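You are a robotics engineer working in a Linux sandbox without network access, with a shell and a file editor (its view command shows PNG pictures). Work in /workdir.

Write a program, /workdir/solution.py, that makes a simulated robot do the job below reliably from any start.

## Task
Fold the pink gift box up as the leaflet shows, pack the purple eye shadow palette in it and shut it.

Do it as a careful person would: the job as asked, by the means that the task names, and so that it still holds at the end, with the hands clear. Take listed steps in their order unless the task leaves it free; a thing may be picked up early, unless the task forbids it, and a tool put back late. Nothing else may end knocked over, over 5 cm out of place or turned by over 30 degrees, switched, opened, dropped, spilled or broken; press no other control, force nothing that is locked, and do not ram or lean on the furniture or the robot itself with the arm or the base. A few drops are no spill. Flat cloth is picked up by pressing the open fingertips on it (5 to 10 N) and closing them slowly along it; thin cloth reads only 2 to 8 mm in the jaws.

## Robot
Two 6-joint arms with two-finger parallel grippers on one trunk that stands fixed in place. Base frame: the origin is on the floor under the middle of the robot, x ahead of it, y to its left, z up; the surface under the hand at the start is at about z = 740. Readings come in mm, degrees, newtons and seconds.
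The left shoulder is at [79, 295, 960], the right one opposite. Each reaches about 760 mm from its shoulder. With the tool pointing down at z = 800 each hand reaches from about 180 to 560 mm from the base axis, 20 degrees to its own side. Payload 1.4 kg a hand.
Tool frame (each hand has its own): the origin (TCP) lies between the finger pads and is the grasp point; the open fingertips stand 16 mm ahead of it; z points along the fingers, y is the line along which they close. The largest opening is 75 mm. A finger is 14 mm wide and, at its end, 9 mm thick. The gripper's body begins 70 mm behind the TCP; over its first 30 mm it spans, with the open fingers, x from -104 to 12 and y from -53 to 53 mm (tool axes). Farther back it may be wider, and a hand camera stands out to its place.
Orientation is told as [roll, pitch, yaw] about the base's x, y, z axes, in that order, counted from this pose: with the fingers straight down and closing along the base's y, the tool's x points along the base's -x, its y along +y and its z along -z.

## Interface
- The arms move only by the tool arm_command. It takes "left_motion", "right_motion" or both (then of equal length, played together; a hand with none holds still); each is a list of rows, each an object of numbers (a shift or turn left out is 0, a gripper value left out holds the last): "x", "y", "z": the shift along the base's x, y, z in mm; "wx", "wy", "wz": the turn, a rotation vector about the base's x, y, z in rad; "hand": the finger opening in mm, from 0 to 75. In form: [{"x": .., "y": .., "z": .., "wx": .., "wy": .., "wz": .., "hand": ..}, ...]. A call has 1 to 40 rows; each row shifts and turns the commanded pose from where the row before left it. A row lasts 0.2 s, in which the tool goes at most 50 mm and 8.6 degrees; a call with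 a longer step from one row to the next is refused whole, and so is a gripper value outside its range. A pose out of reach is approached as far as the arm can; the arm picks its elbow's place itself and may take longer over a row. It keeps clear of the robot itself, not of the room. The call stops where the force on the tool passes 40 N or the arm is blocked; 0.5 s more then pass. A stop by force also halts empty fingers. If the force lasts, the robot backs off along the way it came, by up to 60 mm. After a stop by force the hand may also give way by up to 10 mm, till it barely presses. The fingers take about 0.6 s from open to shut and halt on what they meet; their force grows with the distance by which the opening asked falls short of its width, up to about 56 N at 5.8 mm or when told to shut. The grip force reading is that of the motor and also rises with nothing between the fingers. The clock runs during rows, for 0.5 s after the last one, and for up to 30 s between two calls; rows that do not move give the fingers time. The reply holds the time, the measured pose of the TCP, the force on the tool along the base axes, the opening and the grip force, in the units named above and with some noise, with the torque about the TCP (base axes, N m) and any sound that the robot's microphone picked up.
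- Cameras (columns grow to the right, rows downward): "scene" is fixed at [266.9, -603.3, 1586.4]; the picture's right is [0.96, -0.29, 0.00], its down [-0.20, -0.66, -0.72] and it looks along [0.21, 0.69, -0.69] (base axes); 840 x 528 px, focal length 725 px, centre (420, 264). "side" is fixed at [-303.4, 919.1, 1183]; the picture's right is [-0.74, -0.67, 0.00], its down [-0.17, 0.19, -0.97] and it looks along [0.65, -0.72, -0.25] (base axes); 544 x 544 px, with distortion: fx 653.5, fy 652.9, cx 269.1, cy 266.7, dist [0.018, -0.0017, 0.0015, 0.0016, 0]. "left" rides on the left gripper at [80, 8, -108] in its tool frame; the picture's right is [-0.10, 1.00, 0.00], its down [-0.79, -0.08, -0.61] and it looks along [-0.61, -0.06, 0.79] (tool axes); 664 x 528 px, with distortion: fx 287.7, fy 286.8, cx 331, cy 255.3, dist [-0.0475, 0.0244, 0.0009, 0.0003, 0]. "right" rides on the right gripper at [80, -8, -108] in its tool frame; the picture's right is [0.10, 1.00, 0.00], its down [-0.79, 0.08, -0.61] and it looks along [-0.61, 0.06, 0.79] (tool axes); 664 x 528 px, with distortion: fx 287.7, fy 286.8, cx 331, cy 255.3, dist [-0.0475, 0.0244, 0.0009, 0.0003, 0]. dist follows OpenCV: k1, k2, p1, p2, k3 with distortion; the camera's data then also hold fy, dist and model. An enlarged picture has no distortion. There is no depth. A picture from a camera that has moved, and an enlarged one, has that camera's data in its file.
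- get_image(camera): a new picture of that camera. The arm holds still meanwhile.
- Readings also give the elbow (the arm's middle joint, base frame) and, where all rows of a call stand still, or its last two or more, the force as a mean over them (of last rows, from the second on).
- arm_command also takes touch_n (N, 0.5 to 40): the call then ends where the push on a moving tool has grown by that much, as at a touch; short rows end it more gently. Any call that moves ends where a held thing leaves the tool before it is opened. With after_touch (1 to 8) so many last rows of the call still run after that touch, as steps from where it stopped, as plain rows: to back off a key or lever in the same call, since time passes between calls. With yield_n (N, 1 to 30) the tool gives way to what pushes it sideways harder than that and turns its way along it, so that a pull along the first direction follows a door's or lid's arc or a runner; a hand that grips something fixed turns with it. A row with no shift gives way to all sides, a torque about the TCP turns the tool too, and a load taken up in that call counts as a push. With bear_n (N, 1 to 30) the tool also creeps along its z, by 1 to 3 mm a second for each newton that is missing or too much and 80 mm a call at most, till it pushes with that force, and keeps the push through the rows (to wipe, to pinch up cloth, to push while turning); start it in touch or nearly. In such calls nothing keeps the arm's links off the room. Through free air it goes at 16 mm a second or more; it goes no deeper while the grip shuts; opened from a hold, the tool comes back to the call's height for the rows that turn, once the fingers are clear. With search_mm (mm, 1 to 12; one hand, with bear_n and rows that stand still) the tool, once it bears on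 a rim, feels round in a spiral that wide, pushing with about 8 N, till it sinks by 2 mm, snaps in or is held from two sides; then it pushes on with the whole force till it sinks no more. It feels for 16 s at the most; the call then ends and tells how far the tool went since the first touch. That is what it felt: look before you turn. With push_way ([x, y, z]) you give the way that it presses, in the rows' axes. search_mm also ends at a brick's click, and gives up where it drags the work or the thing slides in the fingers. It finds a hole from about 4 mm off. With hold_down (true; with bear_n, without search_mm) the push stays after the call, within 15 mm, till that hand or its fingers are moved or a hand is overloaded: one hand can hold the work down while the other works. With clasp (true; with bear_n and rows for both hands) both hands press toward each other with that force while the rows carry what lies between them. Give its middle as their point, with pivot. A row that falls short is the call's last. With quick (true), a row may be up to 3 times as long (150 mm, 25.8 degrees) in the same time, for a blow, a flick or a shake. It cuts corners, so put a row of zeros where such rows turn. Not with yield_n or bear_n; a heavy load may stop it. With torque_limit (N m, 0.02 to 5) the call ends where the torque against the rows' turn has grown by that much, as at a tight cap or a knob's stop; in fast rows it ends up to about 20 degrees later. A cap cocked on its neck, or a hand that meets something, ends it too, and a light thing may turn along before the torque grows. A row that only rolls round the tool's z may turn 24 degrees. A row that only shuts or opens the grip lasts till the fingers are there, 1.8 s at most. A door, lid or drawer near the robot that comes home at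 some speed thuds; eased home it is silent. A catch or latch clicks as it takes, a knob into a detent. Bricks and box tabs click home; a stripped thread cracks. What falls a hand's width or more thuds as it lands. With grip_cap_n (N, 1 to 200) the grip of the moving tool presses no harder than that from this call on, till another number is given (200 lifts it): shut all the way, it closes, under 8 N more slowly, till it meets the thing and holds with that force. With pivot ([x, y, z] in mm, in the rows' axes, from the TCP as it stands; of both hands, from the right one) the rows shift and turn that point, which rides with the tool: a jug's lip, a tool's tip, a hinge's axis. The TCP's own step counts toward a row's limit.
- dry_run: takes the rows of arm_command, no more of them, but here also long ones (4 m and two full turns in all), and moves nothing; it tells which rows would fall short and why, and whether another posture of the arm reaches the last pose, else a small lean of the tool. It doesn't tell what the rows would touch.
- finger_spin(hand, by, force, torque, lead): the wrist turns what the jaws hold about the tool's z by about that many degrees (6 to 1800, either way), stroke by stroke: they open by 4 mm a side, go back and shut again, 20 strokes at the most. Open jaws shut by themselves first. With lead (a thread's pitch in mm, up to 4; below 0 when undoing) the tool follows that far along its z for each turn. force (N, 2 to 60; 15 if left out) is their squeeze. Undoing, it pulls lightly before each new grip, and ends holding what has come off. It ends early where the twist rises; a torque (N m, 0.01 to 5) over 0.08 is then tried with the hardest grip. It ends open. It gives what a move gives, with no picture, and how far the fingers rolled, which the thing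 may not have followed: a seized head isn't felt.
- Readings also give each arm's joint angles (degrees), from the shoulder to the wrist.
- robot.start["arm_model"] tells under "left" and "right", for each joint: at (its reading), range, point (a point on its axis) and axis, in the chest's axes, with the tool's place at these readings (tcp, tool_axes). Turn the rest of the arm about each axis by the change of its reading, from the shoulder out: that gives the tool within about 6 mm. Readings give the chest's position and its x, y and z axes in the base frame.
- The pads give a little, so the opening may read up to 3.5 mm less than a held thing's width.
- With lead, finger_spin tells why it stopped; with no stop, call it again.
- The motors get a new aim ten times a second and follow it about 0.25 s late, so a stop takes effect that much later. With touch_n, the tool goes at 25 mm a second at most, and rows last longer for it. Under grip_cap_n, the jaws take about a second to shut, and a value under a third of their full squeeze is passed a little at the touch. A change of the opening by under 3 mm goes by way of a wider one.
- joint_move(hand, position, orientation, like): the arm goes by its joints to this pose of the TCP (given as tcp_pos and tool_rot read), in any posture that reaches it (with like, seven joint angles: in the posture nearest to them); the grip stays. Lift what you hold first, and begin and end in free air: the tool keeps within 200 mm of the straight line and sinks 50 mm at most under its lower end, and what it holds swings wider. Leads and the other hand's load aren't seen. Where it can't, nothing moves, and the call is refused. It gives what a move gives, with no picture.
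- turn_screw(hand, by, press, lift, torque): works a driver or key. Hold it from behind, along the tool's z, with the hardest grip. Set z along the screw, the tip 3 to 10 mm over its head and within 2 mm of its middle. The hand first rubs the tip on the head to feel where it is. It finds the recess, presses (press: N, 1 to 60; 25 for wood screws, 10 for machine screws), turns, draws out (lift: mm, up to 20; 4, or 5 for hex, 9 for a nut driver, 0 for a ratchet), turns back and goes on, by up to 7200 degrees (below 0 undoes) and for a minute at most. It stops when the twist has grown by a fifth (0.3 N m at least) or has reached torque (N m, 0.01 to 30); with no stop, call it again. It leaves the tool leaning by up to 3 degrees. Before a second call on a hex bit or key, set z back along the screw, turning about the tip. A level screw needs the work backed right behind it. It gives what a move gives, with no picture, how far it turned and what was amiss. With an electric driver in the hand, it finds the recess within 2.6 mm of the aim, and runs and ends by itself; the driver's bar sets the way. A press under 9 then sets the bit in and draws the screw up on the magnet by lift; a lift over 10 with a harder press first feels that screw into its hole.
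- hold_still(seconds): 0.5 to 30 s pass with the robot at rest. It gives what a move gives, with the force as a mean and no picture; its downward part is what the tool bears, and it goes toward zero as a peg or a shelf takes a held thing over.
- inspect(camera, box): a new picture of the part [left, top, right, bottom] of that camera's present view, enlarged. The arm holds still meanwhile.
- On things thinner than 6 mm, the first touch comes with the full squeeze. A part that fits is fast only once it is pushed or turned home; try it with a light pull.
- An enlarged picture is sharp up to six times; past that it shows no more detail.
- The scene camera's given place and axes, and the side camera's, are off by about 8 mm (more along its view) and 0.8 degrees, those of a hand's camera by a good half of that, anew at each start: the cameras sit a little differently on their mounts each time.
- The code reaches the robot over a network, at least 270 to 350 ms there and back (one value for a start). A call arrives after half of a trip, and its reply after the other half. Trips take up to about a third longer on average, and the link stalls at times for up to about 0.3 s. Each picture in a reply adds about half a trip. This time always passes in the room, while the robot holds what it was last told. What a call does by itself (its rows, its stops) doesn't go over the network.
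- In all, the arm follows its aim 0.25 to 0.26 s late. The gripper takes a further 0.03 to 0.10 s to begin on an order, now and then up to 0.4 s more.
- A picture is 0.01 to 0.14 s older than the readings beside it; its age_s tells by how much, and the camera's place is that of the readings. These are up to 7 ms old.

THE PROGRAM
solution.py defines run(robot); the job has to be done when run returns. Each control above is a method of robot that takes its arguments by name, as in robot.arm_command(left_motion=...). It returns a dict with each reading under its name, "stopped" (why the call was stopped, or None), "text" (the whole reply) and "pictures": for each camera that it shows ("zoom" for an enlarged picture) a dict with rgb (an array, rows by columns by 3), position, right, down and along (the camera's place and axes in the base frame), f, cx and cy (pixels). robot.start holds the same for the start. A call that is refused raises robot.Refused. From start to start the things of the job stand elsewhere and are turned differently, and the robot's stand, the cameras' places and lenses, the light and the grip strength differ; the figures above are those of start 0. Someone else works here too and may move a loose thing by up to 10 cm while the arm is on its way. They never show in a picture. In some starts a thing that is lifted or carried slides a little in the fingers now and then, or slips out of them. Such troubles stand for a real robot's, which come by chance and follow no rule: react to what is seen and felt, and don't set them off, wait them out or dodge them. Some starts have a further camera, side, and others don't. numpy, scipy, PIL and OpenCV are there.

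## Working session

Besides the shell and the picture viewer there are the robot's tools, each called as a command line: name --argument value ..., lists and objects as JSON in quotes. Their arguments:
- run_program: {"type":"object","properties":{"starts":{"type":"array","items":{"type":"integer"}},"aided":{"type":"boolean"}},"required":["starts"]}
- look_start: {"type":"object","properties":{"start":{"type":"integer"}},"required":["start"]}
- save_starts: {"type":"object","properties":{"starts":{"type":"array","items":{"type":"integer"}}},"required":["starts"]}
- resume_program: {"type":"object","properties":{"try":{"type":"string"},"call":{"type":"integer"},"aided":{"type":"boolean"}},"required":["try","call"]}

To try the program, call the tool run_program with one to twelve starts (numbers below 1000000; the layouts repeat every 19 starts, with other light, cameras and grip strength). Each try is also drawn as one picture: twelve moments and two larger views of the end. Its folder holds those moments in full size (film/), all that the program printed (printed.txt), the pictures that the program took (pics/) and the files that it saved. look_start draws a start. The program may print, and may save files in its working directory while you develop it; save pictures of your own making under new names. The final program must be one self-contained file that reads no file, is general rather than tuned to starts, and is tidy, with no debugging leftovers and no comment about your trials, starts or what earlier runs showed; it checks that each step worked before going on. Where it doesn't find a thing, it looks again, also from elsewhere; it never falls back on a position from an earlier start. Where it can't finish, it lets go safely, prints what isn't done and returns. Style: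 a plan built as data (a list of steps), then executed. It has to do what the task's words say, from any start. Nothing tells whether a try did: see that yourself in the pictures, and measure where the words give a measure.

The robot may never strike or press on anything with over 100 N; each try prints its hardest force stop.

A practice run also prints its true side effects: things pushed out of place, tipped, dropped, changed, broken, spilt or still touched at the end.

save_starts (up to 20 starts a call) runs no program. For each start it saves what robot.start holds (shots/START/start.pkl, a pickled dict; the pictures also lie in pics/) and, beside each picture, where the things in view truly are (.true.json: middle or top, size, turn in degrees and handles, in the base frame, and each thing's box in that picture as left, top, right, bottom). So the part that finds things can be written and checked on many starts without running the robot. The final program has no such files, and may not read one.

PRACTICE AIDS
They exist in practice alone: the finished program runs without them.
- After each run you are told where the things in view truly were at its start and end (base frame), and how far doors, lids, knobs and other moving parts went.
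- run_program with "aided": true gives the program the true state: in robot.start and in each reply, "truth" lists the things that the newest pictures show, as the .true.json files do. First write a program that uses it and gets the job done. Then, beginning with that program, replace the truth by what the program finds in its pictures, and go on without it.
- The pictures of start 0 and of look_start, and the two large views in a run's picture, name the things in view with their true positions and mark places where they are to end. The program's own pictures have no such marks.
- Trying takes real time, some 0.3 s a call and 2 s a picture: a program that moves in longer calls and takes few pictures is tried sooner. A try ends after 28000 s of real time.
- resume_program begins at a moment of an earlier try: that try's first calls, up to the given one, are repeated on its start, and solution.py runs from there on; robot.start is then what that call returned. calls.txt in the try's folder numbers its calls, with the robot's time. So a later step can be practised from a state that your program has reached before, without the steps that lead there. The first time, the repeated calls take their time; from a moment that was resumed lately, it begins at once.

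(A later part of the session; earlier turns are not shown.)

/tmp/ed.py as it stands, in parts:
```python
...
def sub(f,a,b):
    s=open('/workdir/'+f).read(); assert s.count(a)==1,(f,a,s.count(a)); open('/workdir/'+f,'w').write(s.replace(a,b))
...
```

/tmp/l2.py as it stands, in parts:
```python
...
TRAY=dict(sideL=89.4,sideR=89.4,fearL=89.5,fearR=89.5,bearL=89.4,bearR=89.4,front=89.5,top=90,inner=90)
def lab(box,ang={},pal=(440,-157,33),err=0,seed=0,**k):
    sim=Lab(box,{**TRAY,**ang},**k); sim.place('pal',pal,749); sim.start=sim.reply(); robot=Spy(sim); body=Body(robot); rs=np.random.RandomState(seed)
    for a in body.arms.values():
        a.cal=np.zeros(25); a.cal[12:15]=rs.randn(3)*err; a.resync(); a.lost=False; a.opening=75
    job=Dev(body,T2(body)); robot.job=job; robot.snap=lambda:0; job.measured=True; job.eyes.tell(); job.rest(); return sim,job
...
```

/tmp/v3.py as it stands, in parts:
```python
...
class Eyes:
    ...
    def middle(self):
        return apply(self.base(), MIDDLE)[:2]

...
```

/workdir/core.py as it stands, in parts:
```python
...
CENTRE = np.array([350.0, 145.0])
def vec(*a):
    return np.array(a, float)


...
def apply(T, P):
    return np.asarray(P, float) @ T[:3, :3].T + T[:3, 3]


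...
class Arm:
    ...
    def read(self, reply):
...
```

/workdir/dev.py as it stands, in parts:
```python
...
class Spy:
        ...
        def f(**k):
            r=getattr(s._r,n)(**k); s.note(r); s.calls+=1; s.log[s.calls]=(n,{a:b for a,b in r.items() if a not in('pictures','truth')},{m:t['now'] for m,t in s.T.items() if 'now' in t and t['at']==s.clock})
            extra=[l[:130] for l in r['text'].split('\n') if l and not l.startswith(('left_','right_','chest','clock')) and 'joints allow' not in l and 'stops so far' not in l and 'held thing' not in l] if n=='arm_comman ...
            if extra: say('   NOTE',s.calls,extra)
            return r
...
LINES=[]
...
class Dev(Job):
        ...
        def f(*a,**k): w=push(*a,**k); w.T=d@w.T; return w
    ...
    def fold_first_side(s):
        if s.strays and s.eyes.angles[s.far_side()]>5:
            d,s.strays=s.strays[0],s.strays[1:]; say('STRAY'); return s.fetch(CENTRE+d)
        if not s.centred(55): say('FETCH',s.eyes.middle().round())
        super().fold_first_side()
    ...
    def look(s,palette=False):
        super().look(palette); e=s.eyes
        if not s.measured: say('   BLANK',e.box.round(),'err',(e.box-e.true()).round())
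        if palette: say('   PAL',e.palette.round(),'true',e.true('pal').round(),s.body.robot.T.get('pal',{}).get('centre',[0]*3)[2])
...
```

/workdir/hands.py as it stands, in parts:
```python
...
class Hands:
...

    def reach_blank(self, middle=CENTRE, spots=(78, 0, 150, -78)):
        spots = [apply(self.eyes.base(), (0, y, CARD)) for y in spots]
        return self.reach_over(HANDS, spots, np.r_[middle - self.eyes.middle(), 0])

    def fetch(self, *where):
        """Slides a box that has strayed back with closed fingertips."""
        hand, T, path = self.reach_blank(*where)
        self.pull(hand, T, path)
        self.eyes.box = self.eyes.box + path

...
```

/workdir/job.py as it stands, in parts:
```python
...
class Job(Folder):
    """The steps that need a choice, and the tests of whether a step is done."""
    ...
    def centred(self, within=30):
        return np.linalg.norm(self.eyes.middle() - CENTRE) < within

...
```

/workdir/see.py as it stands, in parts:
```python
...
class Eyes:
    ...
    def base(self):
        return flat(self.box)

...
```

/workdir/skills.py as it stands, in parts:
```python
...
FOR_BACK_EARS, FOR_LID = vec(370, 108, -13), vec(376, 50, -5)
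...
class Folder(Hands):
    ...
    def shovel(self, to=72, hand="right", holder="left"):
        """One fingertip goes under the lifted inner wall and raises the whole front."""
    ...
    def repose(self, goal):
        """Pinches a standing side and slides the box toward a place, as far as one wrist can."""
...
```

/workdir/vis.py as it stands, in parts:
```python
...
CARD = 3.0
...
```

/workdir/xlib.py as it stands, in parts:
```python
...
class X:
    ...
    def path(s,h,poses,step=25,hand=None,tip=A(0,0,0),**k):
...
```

View /tmp/m.png

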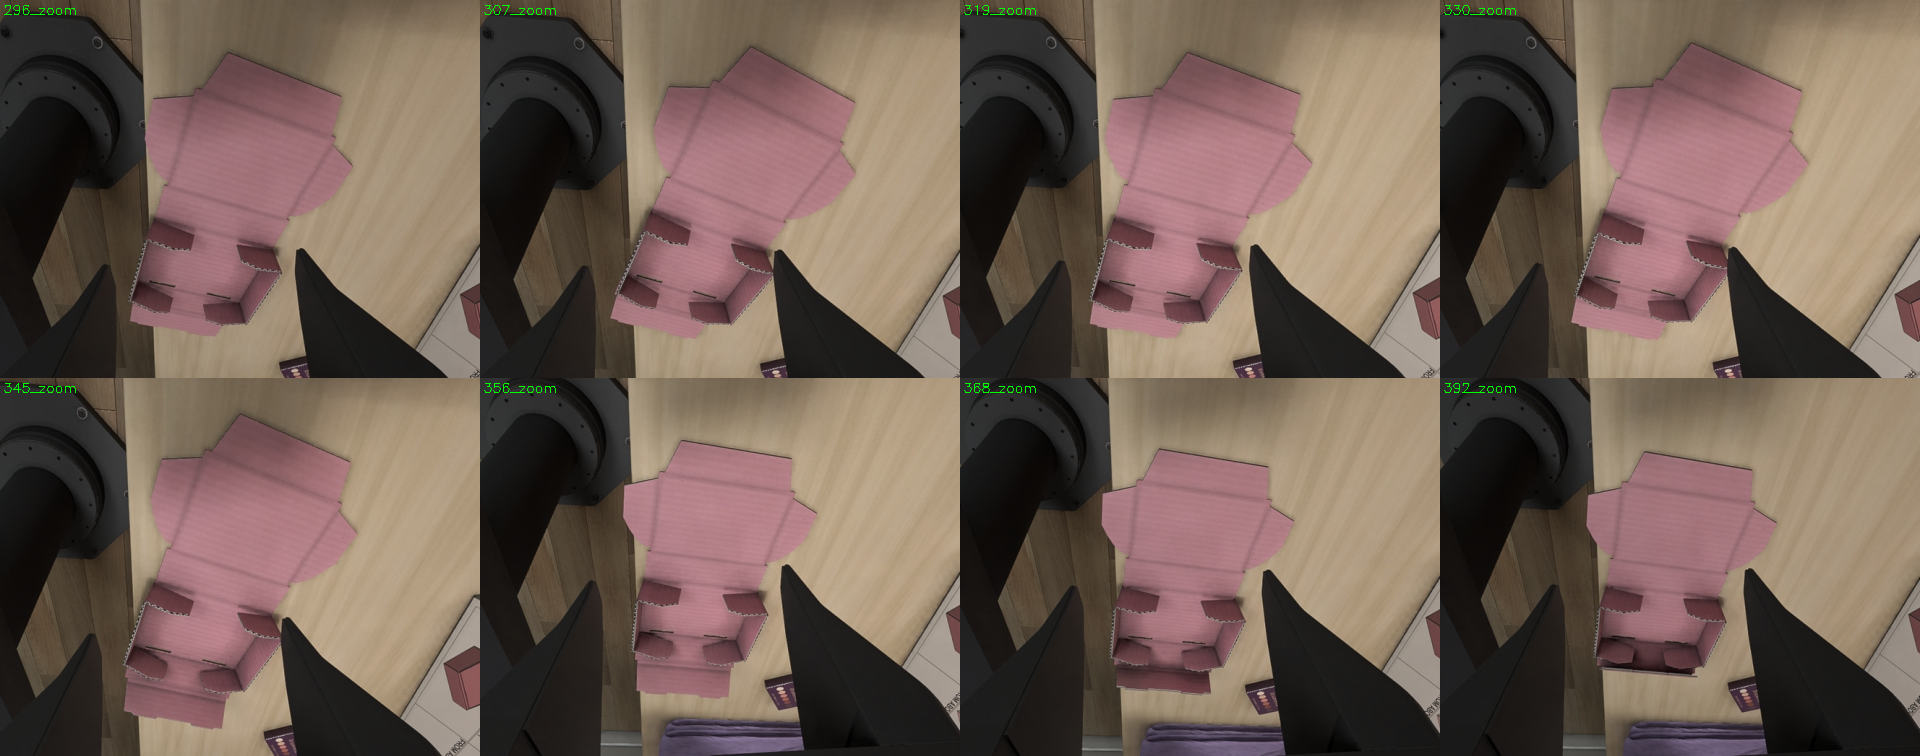

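```bash
cd /workdir && export OMP_NUM_THREADS=1 && cat > /tmp/l5.py <<'E'
import sys; sys.path.insert(0,'/tmp')
from l2 import *
import dev
dev.ECHO=False
Z=dict.fromkeys(TRAY,0)
for box,ang in (((215,215,-30),dict(Z,sideR=25)),((250,250,-96),dict(Z,sideL=55)))[int(sys.argv[1])::2]:
    sim,job=lab(vec(*box),ang); job.look(); print(job.eyes.middle().round(),job.centred(55)); Job.fold_first_side(job); guess=job.eyes.box.round(); job.look()
    print('guess',guess,'now',job.eyes.box.round(),job.eyes.middle().round(),job.centred(55),job.body.robot.ang('sideL','sideR'),flush=True)
if sys.argv[1]=='0':
    sim,job=lab(vec(300,130,-10),{}); job.can_pass=(lambda f:lambda hand,start,*p:len(p)<3 and f(hand,start,*p))(job.can_pass)
    job.repose(FOR_LID); guess=job.eyes.box.round(); job.look(); print('repose fallback',guess,job.eyes.box.round())
else:
    for inner in (9,19):
        sim,job=lab(FOR_BACK_EARS,dict(sideL=80,sideR=80,fearL=77,fearR=77,bearL=88,bearR=88,front=0,top=2,inner=inner)); job.shovel(); job.look(); print(dev.LINES[-2:])
E
(timeout 200 python /tmp/l5.py 0 > /tmp/b0.txt 2>&1 & timeout 200 python /tmp/l5.py 1 > /tmp/b1.txt 2>&1; wait); cat /tmp/b0.txt /tmp/b1.txt; grep -h -B3 -A2 "NOTE.*stopped" runs/062_*/say.txt | cut -c1-125
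```

```text
[237. 254.] False
guess [328. 106. -30.] now [296. 136. -44.] [328. 168.] True sideL=0.0 sideR=24.9
repose fallback [372.  51. -10.] [358.  68.  -7.]
[295. 245.] False
guess [305. 150. -96.] now [ 299.  173. -100.] [343. 165.] True sideL=54.8 sideR=-0.0
['   8 up [-15.  -2.  88.] tilt -53 F [-5.  1. -0.] w 54.1 g 1 inner=12.4 fL=87.2 fR=87.2 top=5.5 front=84.6', '   LOOK t=42 [370. 108. -13.] tilt 0 front=49 top=2 inner=9 back=-0 lid=-0 wingR=0 wingL=-0 flap=0']
['   8 up [-17.  -1.  90.] tilt -53 F [-4.  1. -1.] w 54.1 g 1 inner=24.9 fL=86.2 fR=86.2 top=5.8 front=82.5', '   LOOK t=42 [370. 108. -13.] tilt 0 front=48 top=2 inner=19 back=-0 lid=-0 wingR=0 wingL=0 flap=0']
   254 roll [10.  2. 15.] tilt 24 F [ -3.   0. -16.] w 51.9 g 7 inner=43.0 top=10.5 front=-0.1
   FIT 259 t=710 q 0.99 [377. 118. -19.] err [ 0.4  0.7 -0.7] inner 17/17
259 step raise the front wall
   NOTE 263 ['stopped in row 6 (right hand): the force on the tool passed its limit at 40 N (the readings are from after the 
263 TROUBLE a move was stopped
   FIT 271 t=742 q 0.99 [377. 117. -19.] err [ 1.6  1.  -0.8] front 0/0, inner 19/17
--
   229 bent [55.  3. 22.] tilt -3 F [ 0.  0. -0.] w 1.9 g 56 bearR=152.5 sR=86.8
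   FIT 236 t=641 q 1.00 [364. 106. -14.] err [ 0.   1.3 -0.2] bearR 92/90
236 step lift the inner wall
   NOTE 239 ['stopped in row 3 (left hand): the force on the tool passed its limit at 40 N (the readings are from after the s
   240 shut [13. -1.  1.] tilt -2 F [ -0.   1. -23.] w 63.0 g 14 inner=0.2 top=0.5 front=-0.0
   241 roll [ 7. -1. 16.] tilt 26 F [ -3.   1. -16.] w 47.2 g 0 inner=6.0 top=2.2 front=-0.1
--
   326 curl [-9. -1. 42.] tilt -52 F [-6.  0. -1.] w 40.2 g 2 inner=10.2 fL=99.7 fR=101.8 sL=78.6 sR=77.3 top=60.8 front=86.0
   327 curl [-14.   1.  40.] tilt -16 F [ -0.  -0. -13.] w 33.3 g 2 inner=18.6 fL=104.4 fR=111.1 sL=87.4 sR=87.8 top=75.4 fro
   330 curl [-12.   0.  36.] tilt -1 F [ -1.  -0. -19.] w 29.4 g 0 inner=27.0 fL=92.2 fR=101.4 sL=88.7 sR=91.9 top=86.0 front
   NOTE 331 ['stopped in row 6 (right hand): the force on the tool passed its limit at 40 N (the readings are from after the 
   331 harder [-7. -4.  4.] tilt 1 F [0. 0. 0.] w 30.2 g 3 inner=52.4 fL=89.9 fR=90.3 sL=90.2 sR=90.3 top=97.1 front=90.3
   332 clinch [-7. -1.  5.] tilt 0 F [-0.  0.  1.] w 21.7 g 8 inner=75.2 top=87.3 front=88.6
--
   121 roll [-9.  4. 19.] tilt 44 F [ -5.  -1. -12.] w 31.4 g 0 sR=101.8
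   FIT 126 t=279 q 0.98 [317. 153. -85.] err [-0.4 -0.5  0.5] sideR 59/55
126 step fold the first side up
   NOTE 129 ['stopped in row 5 (left hand): the force on the tool passed its limit at 40 N (the readings are from after the s
129 TROUBLE a move was stopped
   FIT 135 t=302 q 0.98 [316. 155. -86.] err [-0.6  0.3 -0.1] sideR 59/55
--
   FIT 119 t=251 q 0.99 [394. 183. 155.] err [ 0.4 -0.1  0.6] sideL 12/13
119 step fold the first side up
   123 shut [14.  1.  2.] tilt -1 F [ -0.   0. -23.] w 65.0 g 10 sL=14.6
   NOTE 124 ['stopped in row 22 (left hand): the arm was blocked (hand on something outside); the commanded pose is now the m
   124 roll [-4.  1. 26.] tilt 45 F [0. 0. 0.] w 27.2 g 0 sL=37.2
   FIT 130 t=289 q 0.98 [380. 189. 156.] err [ 0.4 -0.3  0.7] sideL 37/36
--
279 step lift the inner wall
   283 shut [16.  3.  2.] tilt -1 F [ -0.   1. -23.] w 60.1 g 13 inner=8.1 top=4.7 front=-0.2
   284 roll [12.  5. 17.] tilt 24 F [ -3.   1. -16.] w 52.4 g 7 inner=33.6 top=19.2 front=-0.1
   NOTE 285 ['stopped in row 1 (left hand): the force on the tool passed its limit at 40 N (the readings are from after the s
   FIT 290 t=801 q 0.99 [376. 111. -14.] err [ 1.   1.1 -0. ] inner 11/11
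291 step raise the front wall
--
   177 roll [-7. -4. 21.] tilt 46 F [ -3.  -0. -15.] w 37.5 g 6 sR=94.8
   FIT 182 t=430 q 0.98 [384. 114.  45.] err [-0.9  1.1  0.1] sideR 51/50
182 step fold the right side up
   NOTE 185 ['stopped in row 9 (left hand): the force on the tool passed its limit at 40 N (the readings are from after the s
185 TROUBLE a move was stopped
   FIT 191 t=451 q 0.99 [382. 112.  44.] err [-0.9  0.9 -0.2] sideR 50/50
--
   FIT 105 t=220 q 0.99 [329. 114. -33.] err [-0.1  0.3  0.2] sideR 6/7
105 step fold the first side up
   109 shut [12. -2.  2.] tilt -1 F [ -0.  -0. -23.] w 65.2 g 7 sR=8.7
   NOTE 110 ['stopped in row 23 (left hand): the arm was blocked (hand on something outside); the commanded pose is now the m
   110 roll [-11.  -2.  23.] tilt 49 F [0. 0. 0.] w 27.7 g 0 sR=32.1
   FIT 116 t=253 q 0.99 [308. 132. -35.] err [ 0.  -0.1  0.1] sideR 33/32
117 step fold the first side up
   121 shut [11.  1.  2.] tilt -1 F [ -0.  -0. -25.] w 56.9 g 9 sR=34.6
   NOTE 122 ['stopped in row 16 (left hand): the arm was blocked (hand on something outside); the commanded pose is now the m
   122 roll [-1.  2. 14.] tilt 29 F [0. 0. 0.] w 12.0 g 1 sR=101.8
   FIT 128 t=293 q 0.99 [296. 142. -36.] err [0.8 0.1 0.6] sideR 60/60
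```

```bash
cd /workdir && export OMP_NUM_THREADS=1 && python - <<'E'
exec(open('/tmp/ed.py').read())
sub('hands.py','''    def reach_blank(self, middle=CENTRE, spots=(78, 0, 150, -78)):
        spots = [apply(self.eyes.base(), (0, y, CARD)) for y in spots]
''','''    def reach_blank(self, middle=CENTRE, along=(78, 0, 150, -78)):
        spots = [apply(self.eyes.base(), (0, y, CARD)) for y in along]
''')
sub('hands.py','Slides a box that has strayed back with closed fingertips.','Slides the box back with closed fingertips when it has strayed.')
E
python build.py && python /tmp/unused.py solution.py; python -c "import solution; print(len(solution.PLAN))"; diff old/sol_v3.py solution.py; grep -n "open(\|show(\|truth\|pickle" solution.py; cp solution.py old/sol_v4.py; cp core.py vis.py track.py see.py hands.py skills.py job.py old/v4/
```

```text
1854 lines
unused ['_', 'run']
undefined ['trouble']
[]
20
1085,1087c1085,1093
<     def reach_blank(self):
<         spots = [apply(self.eyes.base(), (0, y, CARD)) for y in (78, 0, 150, -78)]
<         return self.reach_over(HANDS, spots, np.r_[CENTRE - self.eyes.middle(), 0])
---
>     def reach_blank(self, middle=CENTRE, along=(78, 0, 150, -78)):
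>         spots = [apply(self.eyes.base(), (0, y, CARD)) for y in along]
>         return self.reach_over(HANDS, spots, np.r_[middle - self.eyes.middle(), 0])
> 
>     def fetch(self, *where):
>         """Slides the box back with closed fingertips when it has strayed."""
>         hand, T, path = self.reach_blank(*where)
>         self.pull(hand, T, path)
>         self.eyes.box = self.eyes.box + path
1280,1281c1286,1287
<             inner = wall + curl + 0.6 * strain
<             x, _, z = FRONT * ray(wall) + STRIP * ray(wall + 0.3 * strain) + 18 * ray(inner) - FACE * ray(inner + 90)
---
>             inner, spot = wall + curl + 0.6 * strain, np.interp(wall, (30, to), (18, 6))
>             x, _, z = FRONT * ray(wall) + STRIP * ray(wall + 0.3 * strain) + spot * ray(inner) - FACE * ray(inner + 90)
1590c1596
<             raise Trouble("no hand can move the box")
---
>             return self.fetch(end[:2], [0])
1641c1647
<         """Carries the palette to a place and says so; where the fingers cannot take it, only slides it to where they can."""
---
>         """Carries the palette to a place; where the fingers cannot take it, only slides it to where they can."""
1645,1647c1651,1652
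<             return False
<         self.carry(grips[0], shift(z=floor) @ grips[1])
<         return True
---
>         else:
>             self.carry(grips[0], shift(z=floor) @ grips[1])
1650c1655
<         """Says whether a palette that slipped into the box lies clear of the wings and the flap; if not, slides it to the middle."""
---
>         """Says whether the palette in the box lies clear of the wings and the flap; if not, slides it to the middle."""
1706,1707c1711,1712
<     def centred(self):
<         return np.linalg.norm(self.eyes.middle() - CENTRE) < 30
---
>     def centred(self, within=30):
>         return np.linalg.norm(self.eyes.middle() - CENTRE) < within
1735a1741,1746
>     def fold_first_side(self):
>         if self.centred(55):
>             self.fold_side(self.far_side())
>         else:
>             self.fetch()
> 
1757a1769
>         """Lays the palette in the box or, if it is in there, makes sure that it lies well."""
1759c1771,1774
<         self.laid = self.centre_palette() if self.eyes.palette_in_box() else self.move_palette(self.eyes.box, CARD)
---
>         if self.eyes.palette_in_box():
>             self.laid = self.centre_palette()
>         else:
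>             self.move_palette(self.eyes.box, CARD)
1784c1799
<     Step("fold the first side up", lambda job: job.fold_side(job.far_side()), lambda job: bent(job.far_side(), 76)(job), 20),
---
>     Step("fold the first side up", Job.fold_first_side, lambda job: bent(job.far_side(), 76)(job), 20),
1799c1814
<     Step("pack the palette", Job.pack, Job.packed, 6, palette=True),
---
>     Step("pack the palette", Job.pack, Job.packed, 9, palette=True),
```

run_program --starts '[262,263,264,265,266,267,268,269,270,271,272,273]'

```text
start 262: the program ran to its end; ended at 1400 s after 511 calls; force stops 1, the hardest at 40 N; side effects: none; picture: runs/063_start262/film.png
truly, at the start (base frame, mm): pink gift box middle [429.0, 185.0, 741.0], turned 82.0 degrees; purple eye shadow palette middle [258.0, -57.0, 749.0], turned 150.0 degrees; pink gift box inside top [428.0, 186.0, 743.0], turned 82.0 degrees; pink gift box left back ear middle [339.0, 99.0, 741.0], turned to 0.0 degrees (shut 90.0, open 0.0); pink gift box left lid wing middle [265.0, 120.0, 741.0], turned to 0.0 degrees (shut 90.0, open 0.0); pink gift box right lid wing middle [289.0, 294.0, 741.0], turned to 0.0 degrees (shut 90.0, open 0.0); pink gift box lid middle [279.0, 207.0, 741.0], turned to -0.0 degrees (shut 90.0, open 0.0); pink gift box left side middle [415.0, 88.0, 741.0], turned to -0.0 degrees (shut 90.0, open 0.0); pink gift box right back ear middle [366.0, 293.0, 741.0], turned to 0.0 degrees (shut 90.0, open 0.0); pink gift box lid flap middle [212.0, 216.0, 741.0], turned to 0.0 degrees (shut 90.0, open 0.0); pink gift box back wall middle [352.0, 196.0, 741.0], turned to -0.0 degrees (shut 90.0, open 0.0); pink gift box right side middle [443.0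, 283.0, 741.0], turned to -0.0 degrees (shut 90.0, open 0.0); pink gift box left front ear middle [495.0, 77.0, 741.0], turned to -0.0 degrees (shut 90.0, open 0.0); pink gift box right front ear middle [523.0, 271.0, 741.0], turned to -0.0 degrees (shut 90.0, open 0.0); pink gift box front wall middle [507.0, 174.0, 741.0], turned to -0.0 degrees (shut 90.0, open 0.0); pink gift box wall top middle [531.0, 171.0, 741.0], turned to -0.0 degrees (shut 90.0, open 0.0)
truly, at the end (base frame, mm): pink gift box middle [376.0, 36.0, 741.0], turned -5.0 degrees; purple eye shadow palette middle [370.0, 37.0, 752.0], turned 175.0 degrees; pink gift box inside top [376.0, 38.0, 743.0], turned -5.0 degrees; folded lilac t-shirt middle [369.0, -334.0, 769.0], turned -89.0 degrees; folded lilac t-shirt middle [386.0, -329.0, 749.0], turned -91.0 degrees; pink gift box left back ear middle [328.0, 94.0, 763.0], turned to 89.3 degrees (shut 90.0, open 0.0); pink gift box back wall middle [381.0, 93.0, 763.0], turned to 87.0 degrees (shut 90.0, open 0.0); pink gift box wall top middle [371.0, -18.0, 785.0], turned to 88.7 degrees (shut 90.0, open 0.0); pink gift box right back ear middle [432.0, 85.0, 763.0], turned to 89.3 degrees (shut 90.0, open 0.0); pink gift box front wall middle [371.0, -21.0, 763.0], turned to 89.3 degrees (shut 90.0, open 0.0); pink gift box left front ear middle [322.0, -13.0, 763.0], turned to 89.5 degrees (shut 90.0, open 0.0); pink gift box lid middle [376.0, 43.0, 785.0], turned to 92.1 degrees (shut 90.0, open 0.0); pink gift box lid flap middle [372.0, -9.0, 769.0], turned to 87.2 degrees (shut 90.0, open 0.0); pink gift box inner wall middle [371.0, -14.0, 763.0], turned to 90.3 degrees (shut 90.0, open 0.0); pink gift box right front ear middle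 [421.0, -22.0, 763.0], turned to 89.5 degrees (shut 90.0, open 0.0); pink gift box left lid wing middle [304.0, 46.0, 770.0], turned to 89.5 degrees (shut 90.0, open 0.0)
truly, parts that move: pink gift box left back ear turns from 90 (shut) to 0 (open) degrees: 0 at the start, -6.5 to 154.2 on the way, 89.3 at the end; pink gift box left lid wing turns from 90 (shut) to 0 (open) degrees: 0 at the start, -0.3 to 152.2 on the way, 89.5 at the end; pink gift box right lid wing turns from 90 (shut) to 0 (open) degrees: 0 at the start, -0.5 to 151.7 on the way, 89.3 at the end; pink gift box lid turns from 90 (shut) to 0 (open) degrees: -0 at the start, -1.6 to 93.5 on the way, 92.1 at the end; pink gift box left side turns from 90 (shut) to 0 (open) degrees: -0 at the start, -0 to 137.5 on the way, 89.2 at the end; pink gift box right back ear turns from 90 (shut) to 0 (open) degrees: 0 at the start, -6.5 to 152.5 on the way, 89.3 at the end; pink gift box lid flap turns from 90 (shut) to 0 (open) degrees: 0 at the start, -9.7 to 139.6 on the way, 87.2 at the end; pink gift box back wall turns from 90 (shut) to 0 (open) degrees: -0 at the start, -0.8 to 90.6 on the way, 87 at the end
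The box is folded, the palette is in it and the lid is shut.

start 263: the program ran to its end; ended at 1418 s after 508 calls; force stops 1, the hardest at 40 N; side effects: none; picture: runs/063_start263/film.png
truly, at the start (base frame, mm): pink gift box middle [383.0, 210.0, 741.0], turned -126.0 degrees; purple eye shadow palette middle [445.0, -50.0, 749.0], turned -145.0 degrees; pink gift box inside top [384.0, 209.0, 743.0], turned -126.0 degrees; pink gift box inner wall middle [279.0, 285.0, 741.0], turned to 0.0 degrees (shut 90.0, open 0.0); pink gift box wall top middle [299.0, 270.0, 741.0], turned to -0.0 degrees (shut 90.0, open 0.0); pink gift box front wall middle [319.0, 256.0, 741.0], turned to -0.0 degrees (shut 90.0, open 0.0); folded lilac t-shirt middle [419.0, -334.0, 769.0], turned -89.0 degrees; pink gift box right front ear middle [260.0, 178.0, 741.0], turned to -0.0 degrees (shut 90.0, open 0.0); folded lilac t-shirt middle [436.0, -329.0, 749.0], turned -91.0 degrees; pink gift box left front ear middle [374.0, 337.0, 741.0], turned to -0.0 degrees (shut 90.0, open 0.0); pink gift box right side middle [325.0, 131.0, 741.0], turned to -0.0 degrees (shut 90.0, open 0.0); pink gift box left side middle [440.0, 290.0, 741.0], turned to -0.0 degrees (shut 90.0, open 0.0); pink gift box back wall middle [446.0, 165.0, 741.0], turned to -0.0 degrees (shut 90.0, open 0.0); pink gift box right back ear middle [388.0, 85.0, 741.0], turned to 0.0 degrees (shut 90.0, open 0.0); pink gift box left back ear middle [503.0, 244.0, 741.0], turned to 0.0 degrees (shut 90.0, open 0.0); pink gift box lid middle [505.0, 122.0, 741.0], turned to -0.0 degrees (shut 90.0, open 0.0)
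truly, at the end (base frame, mm): pink gift box middle [381.0, 37.0, 741.0], turned -6.0 degrees; purple eye shadow palette middle [374.0, 40.0, 752.0], turned 173.0 degrees; pink gift box inside top [381.0, 39.0, 743.0], turned -6.0 degrees; folded lilac t-shirt middle [419.0, -334.0, 769.0], turned -89.0 degrees; folded lilac t-shirt middle [436.0, -329.0, 749.0], turned -91.0 degrees; pink gift box left back ear middle [334.0, 96.0, 763.0], turned to 89.3 degrees (shut 90.0, open 0.0); pink gift box back wall middle [387.0, 94.0, 763.0], turned to 87.1 degrees (shut 90.0, open 0.0); pink gift box wall top middle [376.0, -16.0, 785.0], turned to 86.4 degrees (shut 90.0, open 0.0); pink gift box right back ear middle [438.0, 85.0, 763.0], turned to 89.3 degrees (shut 90.0, open 0.0); pink gift box front wall middle [375.0, -20.0, 763.0], turned to 89.3 degrees (shut 90.0, open 0.0); pink gift box lid middle [382.0, 44.0, 784.0], turned to 93.9 degrees (shut 90.0, open 0.0); pink gift box left front ear middle [326.0, -11.0, 763.0], turned to 89.5 degrees (shut 90.0, open 0.0); pink gift box inner wall middle [376.0, -12.0, 764.0], turned to 92.6 degrees (shut 90.0, open 0.0); pink gift box left lid wing middle [310.0, 49.0, 768.0], turned to 89.4 degrees (shut 90.0, open 0.0); pink gift box lid flap middle [376.0, -8.0, 765.0], turned to 85.6 degrees (shut 90.0, open 0.0); pink gift box right front ear middle [425.0, -21.0, 763.0], turned to 89.5 degrees (shut 90.0, open 0.0)
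truly, parts that move: pink gift box inner wall turns from 90 (shut) to 0 (open) degrees: 0 at the start, 0 to 109.9 on the way, 92.6 at the end; pink gift box wall top turns from 90 (shut) to 0 (open) degrees: -0 at the start, -0.1 to 96.9 on the way, 86.4 at the end; pink gift box front wall turns from 90 (shut) to 0 (open) degrees: -0 at the start, -1.8 to 91 on the way, 89.3 at the end; pink gift box right front ear turns from 90 (shut) to 0 (open) degrees: -0 at the start, -6.3 to 132.5 on the way, 89.5 at the end; pink gift box left front ear turns from 90 (shut) to 0 (open) degrees: -0 at the start, -9.6 to 134 on the way, 89.5 at the end; pink gift box right side turns from 90 (shut) to 0 (open) degrees: -0 at the start, -0 to 137.4 on the way, 89.7 at the end; pink gift box left side turns from 90 (shut) to 0 (open) degrees: -0 at the start, -0 to 139 on the way, 89.3 at the end; pink gift box back wall turns from 90 (shut) to 0 (open) degrees: -0 at the start, -0.8 to 90.6 on the way, 87.1 at the end
fold the first side up: a move was stopped
The box is folded, the palette is in it and the lid is shut.

start 264: the program ran to its end; ended at 1334 s after 475 calls; force stops 0; side effects: none; picture: runs/063_start264/film.png
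truly, at the start (base frame, mm): pink gift box middle [513.0, 175.0, 741.0], turned -70.0 degrees; purple eye shadow palette middle [409.0, -126.0, 749.0], turned -148.0 degrees; pink gift box inside top [515.0, 176.0, 743.0], turned -70.0 degrees; pink gift box left front ear middle [404.0, 240.0, 741.0], turned to -0.0 degrees (shut 90.0, open 0.0); pink gift box inner wall middle [393.0, 132.0, 741.0], turned to 0.0 degrees (shut 90.0, open 0.0); folded lilac t-shirt middle [519.0, -384.0, 769.0], turned -89.0 degrees; pink gift box wall top middle [416.0, 140.0, 741.0], turned to -0.0 degrees (shut 90.0, open 0.0); pink gift box front wall middle [439.0, 149.0, 741.0], turned to -0.0 degrees (shut 90.0, open 0.0); pink gift box left side middle [480.0, 268.0, 741.0], turned to -0.0 degrees (shut 90.0, open 0.0); folded lilac t-shirt middle [536.0, -379.0, 749.0], turned -91.0 degrees; pink gift box left back ear middle [553.0, 293.0, 741.0], turned to 0.0 degrees (shut 90.0, open 0.0); pink gift box right front ear middle [470.0, 56.0, 741.0], turned to -0.0 degrees (shut 90.0, open 0.0); pink gift box back wall middle [587.0, 202.0, 741.0], turned to -0.0 degrees (shut 90.0, open 0.0); pink gift box right side middle [546.0, 83.0, 741.0], turned to -0.0 degrees (shut 90.0, open 0.0); pink gift box left lid wing middle [628.0, 309.0, 741.0], turned to 0.0 degrees (shut 90.0, open 0.0); pink gift box right back ear middle [619.0, 109.0, 741.0], turned to 0.0 degrees (shut 90.0, open 0.0)
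truly, at the end (base frame, mm): pink gift box middle [383.0, 43.0, 741.0], turned -4.0 degrees; purple eye shadow palette middle [380.0, 44.0, 752.0], turned 176.0 degrees; pink gift box inside top [383.0, 45.0, 743.0], turned -4.0 degrees; folded lilac t-shirt middle [519.0, -384.0, 769.0], turned -89.0 degrees; pink gift box left back ear middle [334.0, 100.0, 763.0], turned to 89.3 degrees (shut 90.0, open 0.0); pink gift box back wall middle [386.0, 101.0, 763.0], turned to 87.1 degrees (shut 90.0, open 0.0); pink gift box wall top middle [379.0, -10.0, 785.0], turned to 89.3 degrees (shut 90.0, open 0.0); folded lilac t-shirt middle [536.0, -379.0, 749.0], turned -91.0 degrees; pink gift box right back ear middle [438.0, 93.0, 763.0], turned to 89.3 degrees (shut 90.0, open 0.0); pink gift box front wall middle [379.0, -13.0, 763.0], turned to 89.3 degrees (shut 90.0, open 0.0); pink gift box left front ear middle [330.0, -7.0, 763.0], turned to 89.5 degrees (shut 90.0, open 0.0); pink gift box lid middle [383.0, 50.0, 783.0], turned to 94.3 degrees (shut 90.0, open 0.0); pink gift box inner wall middle [379.0, -6.0, 763.0], turned to 89.7 degrees (shut 90.0, open 0.0); pink gift box lid flap middle [380.0, -2.0, 765.0], turned to 85.2 degrees (shut 90.0, open 0.0); pink gift box right front ear middle [429.0, -13.0, 763.0], turned to 89.5 degrees (shut 90.0, open 0.0); pink gift box left lid wing middle [311.0, 53.0, 768.0], turned to 89.3 degrees (shut 90.0, open 0.0)
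truly, parts that move: pink gift box left front ear turns from 90 (shut) to 0 (open) degrees: -0 at the start, -7.8 to 133.5 on the way, 89.5 at the end; pink gift box inner wall turns from 90 (shut) to 0 (open) degrees: 0 at the start, 0 to 105.5 on the way, 89.7 at the end; pink gift box wall top turns from 90 (shut) to 0 (open) degrees: -0 at the start, -0.3 to 98.5 on the way, 89.3 at the end; pink gift box front wall turns from 90 (shut) to 0 (open) degrees: -0 at the start, -0.3 to 90.6 on the way, 89.3 at the end; pink gift box left side turns from 90 (shut) to 0 (open) degrees: -0 at the start, -0 to 138.1 on the way, 89.4 at the end; pink gift box left back ear turns from 90 (shut) to 0 (open) degrees: 0 at the start, -7.8 to 154.8 on the way, 89.3 at the end; pink gift box right front ear turns from 90 (shut) to 0 (open) degrees: -0 at the start, -5.5 to 133.4 on the way, 89.5 at the end; pink gift box back wall turns from 90 (shut) to 0 (open) degrees: -0 at the start, -0.8 to 90.6 on the way, 87.1 at the end
The box is folded, the palette is in it and the lid is shut.

start 265: the program ran to its end; ended at 1427 s after 488 calls; force stops 0; side effects: none; picture: runs/063_start265/film.png
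truly, at the start (base frame, mm): pink gift box middle [462.0, 74.0, 741.0], turned 104.0 degrees; purple eye shadow palette middle [426.0, -235.0, 749.0], turned -69.0 degrees; pink gift box inside top [460.0, 74.0, 743.0], turned 104.0 degrees; lilac t-shirt middle [447.0, 498.0, 788.0]; white washing basket middle [425.0, 490.0, 785.0], turned -180.0 degrees; pink gift box left lid wing middle [333.0, -48.0, 741.0], turned to 0.0 degrees (shut 90.0, open 0.0); pink gift box left back ear middle [410.0, -40.0, 741.0], turned to 0.0 degrees (shut 90.0, open 0.0); pink gift box lid flap middle [248.0, 21.0, 741.0], turned to 0.0 degrees (shut 90.0, open 0.0); pink gift box lid middle [315.0, 38.0, 741.0], turned to -0.0 degrees (shut 90.0, open 0.0); pink gift box back wall middle [386.0, 55.0, 741.0], turned to -0.0 degrees (shut 90.0, open 0.0); pink gift box left side middle [485.0, -21.0, 741.0], turned to -0.0 degrees (shut 90.0, open 0.0); pink gift box right lid wing middle [292.0, 122.0, 741.0], turned to 0.0 degrees (shut 90.0, open 0.0); pink gift box left front ear middle [563.0, -2.0, 741.0], turned to -0.0 degrees (shut 90.0, open 0.0); pink gift box right back ear middle [363.0, 150.0, 741.0], turned to 0.0 degrees (shut 90.0, open 0.0); folded lilac t-shirt middle [369.0, -484.0, 769.0], turned -89.0 degrees; pink gift box right side middle [438.0, 169.0, 741.0], turned to -0.0 degrees (shut 90.0, open 0.0)
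truly, at the end (base frame, mm): pink gift box middle [371.0, 44.0, 741.0], turned -6.0 degrees; purple eye shadow palette middle [369.0, 45.0, 752.0], turned 174.0 degrees; pink gift box inside top [372.0, 45.0, 743.0], turned -6.0 degrees; lilac t-shirt middle [447.0, 498.0, 788.0]; white washing basket middle [425.0, 490.0, 785.0], turned -180.0 degrees; pink gift box left back ear middle [325.0, 102.0, 763.0], turned to 89.3 degrees (shut 90.0, open 0.0); pink gift box back wall middle [377.0, 101.0, 763.0], turned to 87.1 degrees (shut 90.0, open 0.0); folded lilac t-shirt middle [369.0, -484.0, 769.0], turned -89.0 degrees; pink gift box wall top middle [366.0, -9.0, 785.0], turned to 87.6 degrees (shut 90.0, open 0.0); folded lilac t-shirt middle [386.0, -479.0, 749.0], turned -91.0 degrees; pink gift box right back ear middle [429.0, 92.0, 763.0], turned to 89.3 degrees (shut 90.0, open 0.0); pink gift box lid middle [372.0, 51.0, 783.0], turned to 94.1 degrees (shut 90.0, open 0.0); pink gift box front wall middle [366.0, -13.0, 763.0], turned to 89.3 degrees (shut 90.0, open 0.0); pink gift box left lid wing middle [300.0, 56.0, 768.0], turned to 89.2 degrees (shut 90.0, open 0.0); pink gift box left front ear middle [317.0, -4.0, 763.0], turned to 89.5 degrees (shut 90.0, open 0.0); pink gift box inner wall middle [366.0, -6.0, 764.0], turned to 91.5 degrees (shut 90.0, open 0.0)
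truly, parts that move: pink gift box left lid wing turns from 90 (shut) to 0 (open) degrees: 0 at the start, 0 to 151.2 on the way, 89.2 at the end; pink gift box left back ear turns from 90 (shut) to 0 (open) degrees: 0 at the start, -5.5 to 154.7 on the way, 89.3 at the end; pink gift box lid flap turns from 90 (shut) to 0 (open) degrees: 0 at the start, -9.1 to 139.8 on the way, 85.4 at the end; pink gift box lid turns from 90 (shut) to 0 (open) degrees: -0 at the start, -2.6 to 94.2 on the way, 94.1 at the end; pink gift box back wall turns from 90 (shut) to 0 (open) degrees: -0 at the start, -0.6 to 90.6 on the way, 87.1 at the end; pink gift box left side turns from 90 (shut) to 0 (open) degrees: -0 at the start, -0 to 137 on the way, 89.4 at the end; pink gift box right lid wing turns from 90 (shut) to 0 (open) degrees: 0 at the start, -0.7 to 152.4 on the way, 89.9 at the end; pink gift box left front ear turns from 90 (shut) to 0 (open) degrees: -0 at the start, -5.5 to 132.4 on the way, 89.5 at the end
The box is folded, the palette is in it and the lid is shut.

start 266: the program ran to its end; ended at 1440 s after 493 calls; force stops 0; side effects: none; picture: runs/063_start266/film.png
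truly, at the start (base frame, mm): pink gift box middle [512.0, 181.0, 741.0], turned 116.0 degrees; purple eye shadow palette middle [484.0, -55.0, 749.0], turned 96.0 degrees; pink gift box inside top [511.0, 180.0, 743.0], turned 116.0 degrees; pink gift box right lid wing middle [336.0, 191.0, 741.0], turned to 0.0 degrees (shut 90.0, open 0.0); pink gift box right back ear middle [399.0, 234.0, 741.0], turned to 0.0 degrees (shut 90.0, open 0.0); folded lilac t-shirt middle [469.0, -334.0, 769.0], turned -89.0 degrees; folded lilac t-shirt middle [486.0, -329.0, 749.0], turned -91.0 degrees; pink gift box lid middle [377.0, 114.0, 741.0], turned to -0.0 degrees (shut 90.0, open 0.0); pink gift box right side middle [469.0, 269.0, 741.0], turned to -0.0 degrees (shut 90.0, open 0.0); pink gift box lid flap middle [315.0, 84.0, 741.0], turned to 0.0 degrees (shut 90.0, open 0.0); pink gift box back wall middle [442.0, 146.0, 741.0], turned to -0.0 degrees (shut 90.0, open 0.0); pink gift box right front ear middle [541.0, 304.0, 741.0], turned to -0.0 degrees (shut 90.0, open 0.0); pink gift box left lid wing middle [413.0, 34.0, 741.0], turned to 0.0 degrees (shut 90.0, open 0.0); pink gift box left back ear middle [486.0, 59.0, 741.0], turned to 0.0 degrees (shut 90.0, open 0.0); pink gift box front wall middle [582.0, 216.0, 741.0], turned to -0.0 degrees (shut 90.0, open 0.0); pink gift box left side middle [556.0, 93.0, 741.0], turned to -0.0 degrees (shut 90.0, open 0.0)
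truly, at the end (base frame, mm): pink gift box middle [388.0, 34.0, 741.0], turned -2.0 degrees; purple eye shadow palette middle [384.0, 33.0, 752.0], turned -2.0 degrees; pink gift box inside top [389.0, 35.0, 743.0], turned -2.0 degrees; folded lilac t-shirt middle [469.0, -334.0, 769.0], turned -89.0 degrees; folded lilac t-shirt middle [486.0, -329.0, 749.0], turned -91.0 degrees; pink gift box left back ear middle [338.0, 89.0, 763.0], turned to 89.3 degrees (shut 90.0, open 0.0); pink gift box back wall middle [390.0, 91.0, 763.0], turned to 87.1 degrees (shut 90.0, open 0.0); pink gift box wall top middle [387.0, -20.0, 785.0], turned to 88.6 degrees (shut 90.0, open 0.0); pink gift box right back ear middle [442.0, 85.0, 763.0], turned to 89.3 degrees (shut 90.0, open 0.0); pink gift box left front ear middle [337.0, -18.0, 763.0], turned to 89.5 degrees (shut 90.0, open 0.0); pink gift box front wall middle [386.0, -23.0, 763.0], turned to 89.3 degrees (shut 90.0, open 0.0); pink gift box inner wall middle [387.0, -16.0, 763.0], turned to 90.5 degrees (shut 90.0, open 0.0); pink gift box lid middle [389.0, 41.0, 783.0], turned to 94.1 degrees (shut 90.0, open 0.0); pink gift box lid flap middle [387.0, -12.0, 765.0], turned to 85.4 degrees (shut 90.0, open 0.0); pink gift box right front ear middle [436.0, -22.0, 763.0], turned to 89.5 degrees (shut 90.0, open 0.0); pink gift box left lid wing middle [317.0, 41.0, 768.0], turned to 89.7 degrees (shut 90.0, open 0.0)
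truly, parts that move: pink gift box right lid wing turns from 90 (shut) to 0 (open) degrees: 0 at the start, -0.2 to 150.9 on the way, 89 at the end; pink gift box right back ear turns from 90 (shut) to 0 (open) degrees: 0 at the start, -6.6 to 152.1 on the way, 89.3 at the end; pink gift box lid turns from 90 (shut) to 0 (open) degrees: -0 at the start, -2.4 to 94.3 on the way, 94.1 at the end; pink gift box right side turns from 90 (shut) to 0 (open) degrees: -0 at the start, -0 to 137.6 on the way, 89.9 at the end; pink gift box lid flap turns from 90 (shut) to 0 (open) degrees: 0 at the start, -11.4 to 139.4 on the way, 85.4 at the end; pink gift box back wall turns from 90 (shut) to 0 (open) degrees: -0 at the start, -1 to 90.6 on the way, 87.1 at the end; pink gift box right front ear turns from 90 (shut) to 0 (open) degrees: -0 at the start, -6.6 to 132.8 on the way, 89.5 at the end; pink gift box left lid wing turns from 90 (shut) to 0 (open) degrees: 0 at the start, 0 to 152.1 on the way, 89.7 at the end
The box is folded, the palette is in it and the lid is shut.

start 267: the program ran to its end; ended at 1353 s after 498 calls; force stops 1, the hardest at 40 N; side effects: none; picture: runs/063_start267/film.png
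truly, at the start (base frame, mm): pink gift box middle [472.0, 84.0, 741.0], turned -2.0 degrees; purple eye shadow palette middle [620.0, -92.0, 749.0], turned -170.0 degrees; pink gift box inside top [472.0, 85.0, 743.0], turned -2.0 degrees; pink gift box left back ear middle [378.0, 165.0, 741.0], turned to 0.0 degrees (shut 90.0, open 0.0); pink gift box left side middle [374.0, 88.0, 741.0], turned to -0.0 degrees (shut 90.0, open 0.0); pink gift box left lid wing middle [391.0, 241.0, 741.0], turned to 0.0 degrees (shut 90.0, open 0.0); pink gift box left front ear middle [371.0, 7.0, 741.0], turned to -0.0 degrees (shut 90.0, open 0.0); pink gift box back wall middle [475.0, 162.0, 741.0], turned to -0.0 degrees (shut 90.0, open 0.0); folded lilac t-shirt middle [519.0, -334.0, 769.0], turned -89.0 degrees; pink gift box lid middle [478.0, 235.0, 741.0], turned to -0.0 degrees (shut 90.0, open 0.0); pink gift box front wall middle [469.0, 5.0, 741.0], turned to -0.0 degrees (shut 90.0, open 0.0); folded lilac t-shirt middle [536.0, -329.0, 749.0], turned -91.0 degrees; pink gift box wall top middle [468.0, -20.0, 741.0], turned to -0.0 degrees (shut 90.0, open 0.0); pink gift box inner wall middle [467.0, -44.0, 741.0], turned to 0.0 degrees (shut 90.0, open 0.0); pink gift box lid flap middle [481.0, 303.0, 741.0], turned to 0.0 degrees (shut 90.0, open 0.0); pink gift box right back ear middle [573.0, 157.0, 741.0], turned to 0.0 degrees (shut 90.0, open 0.0)
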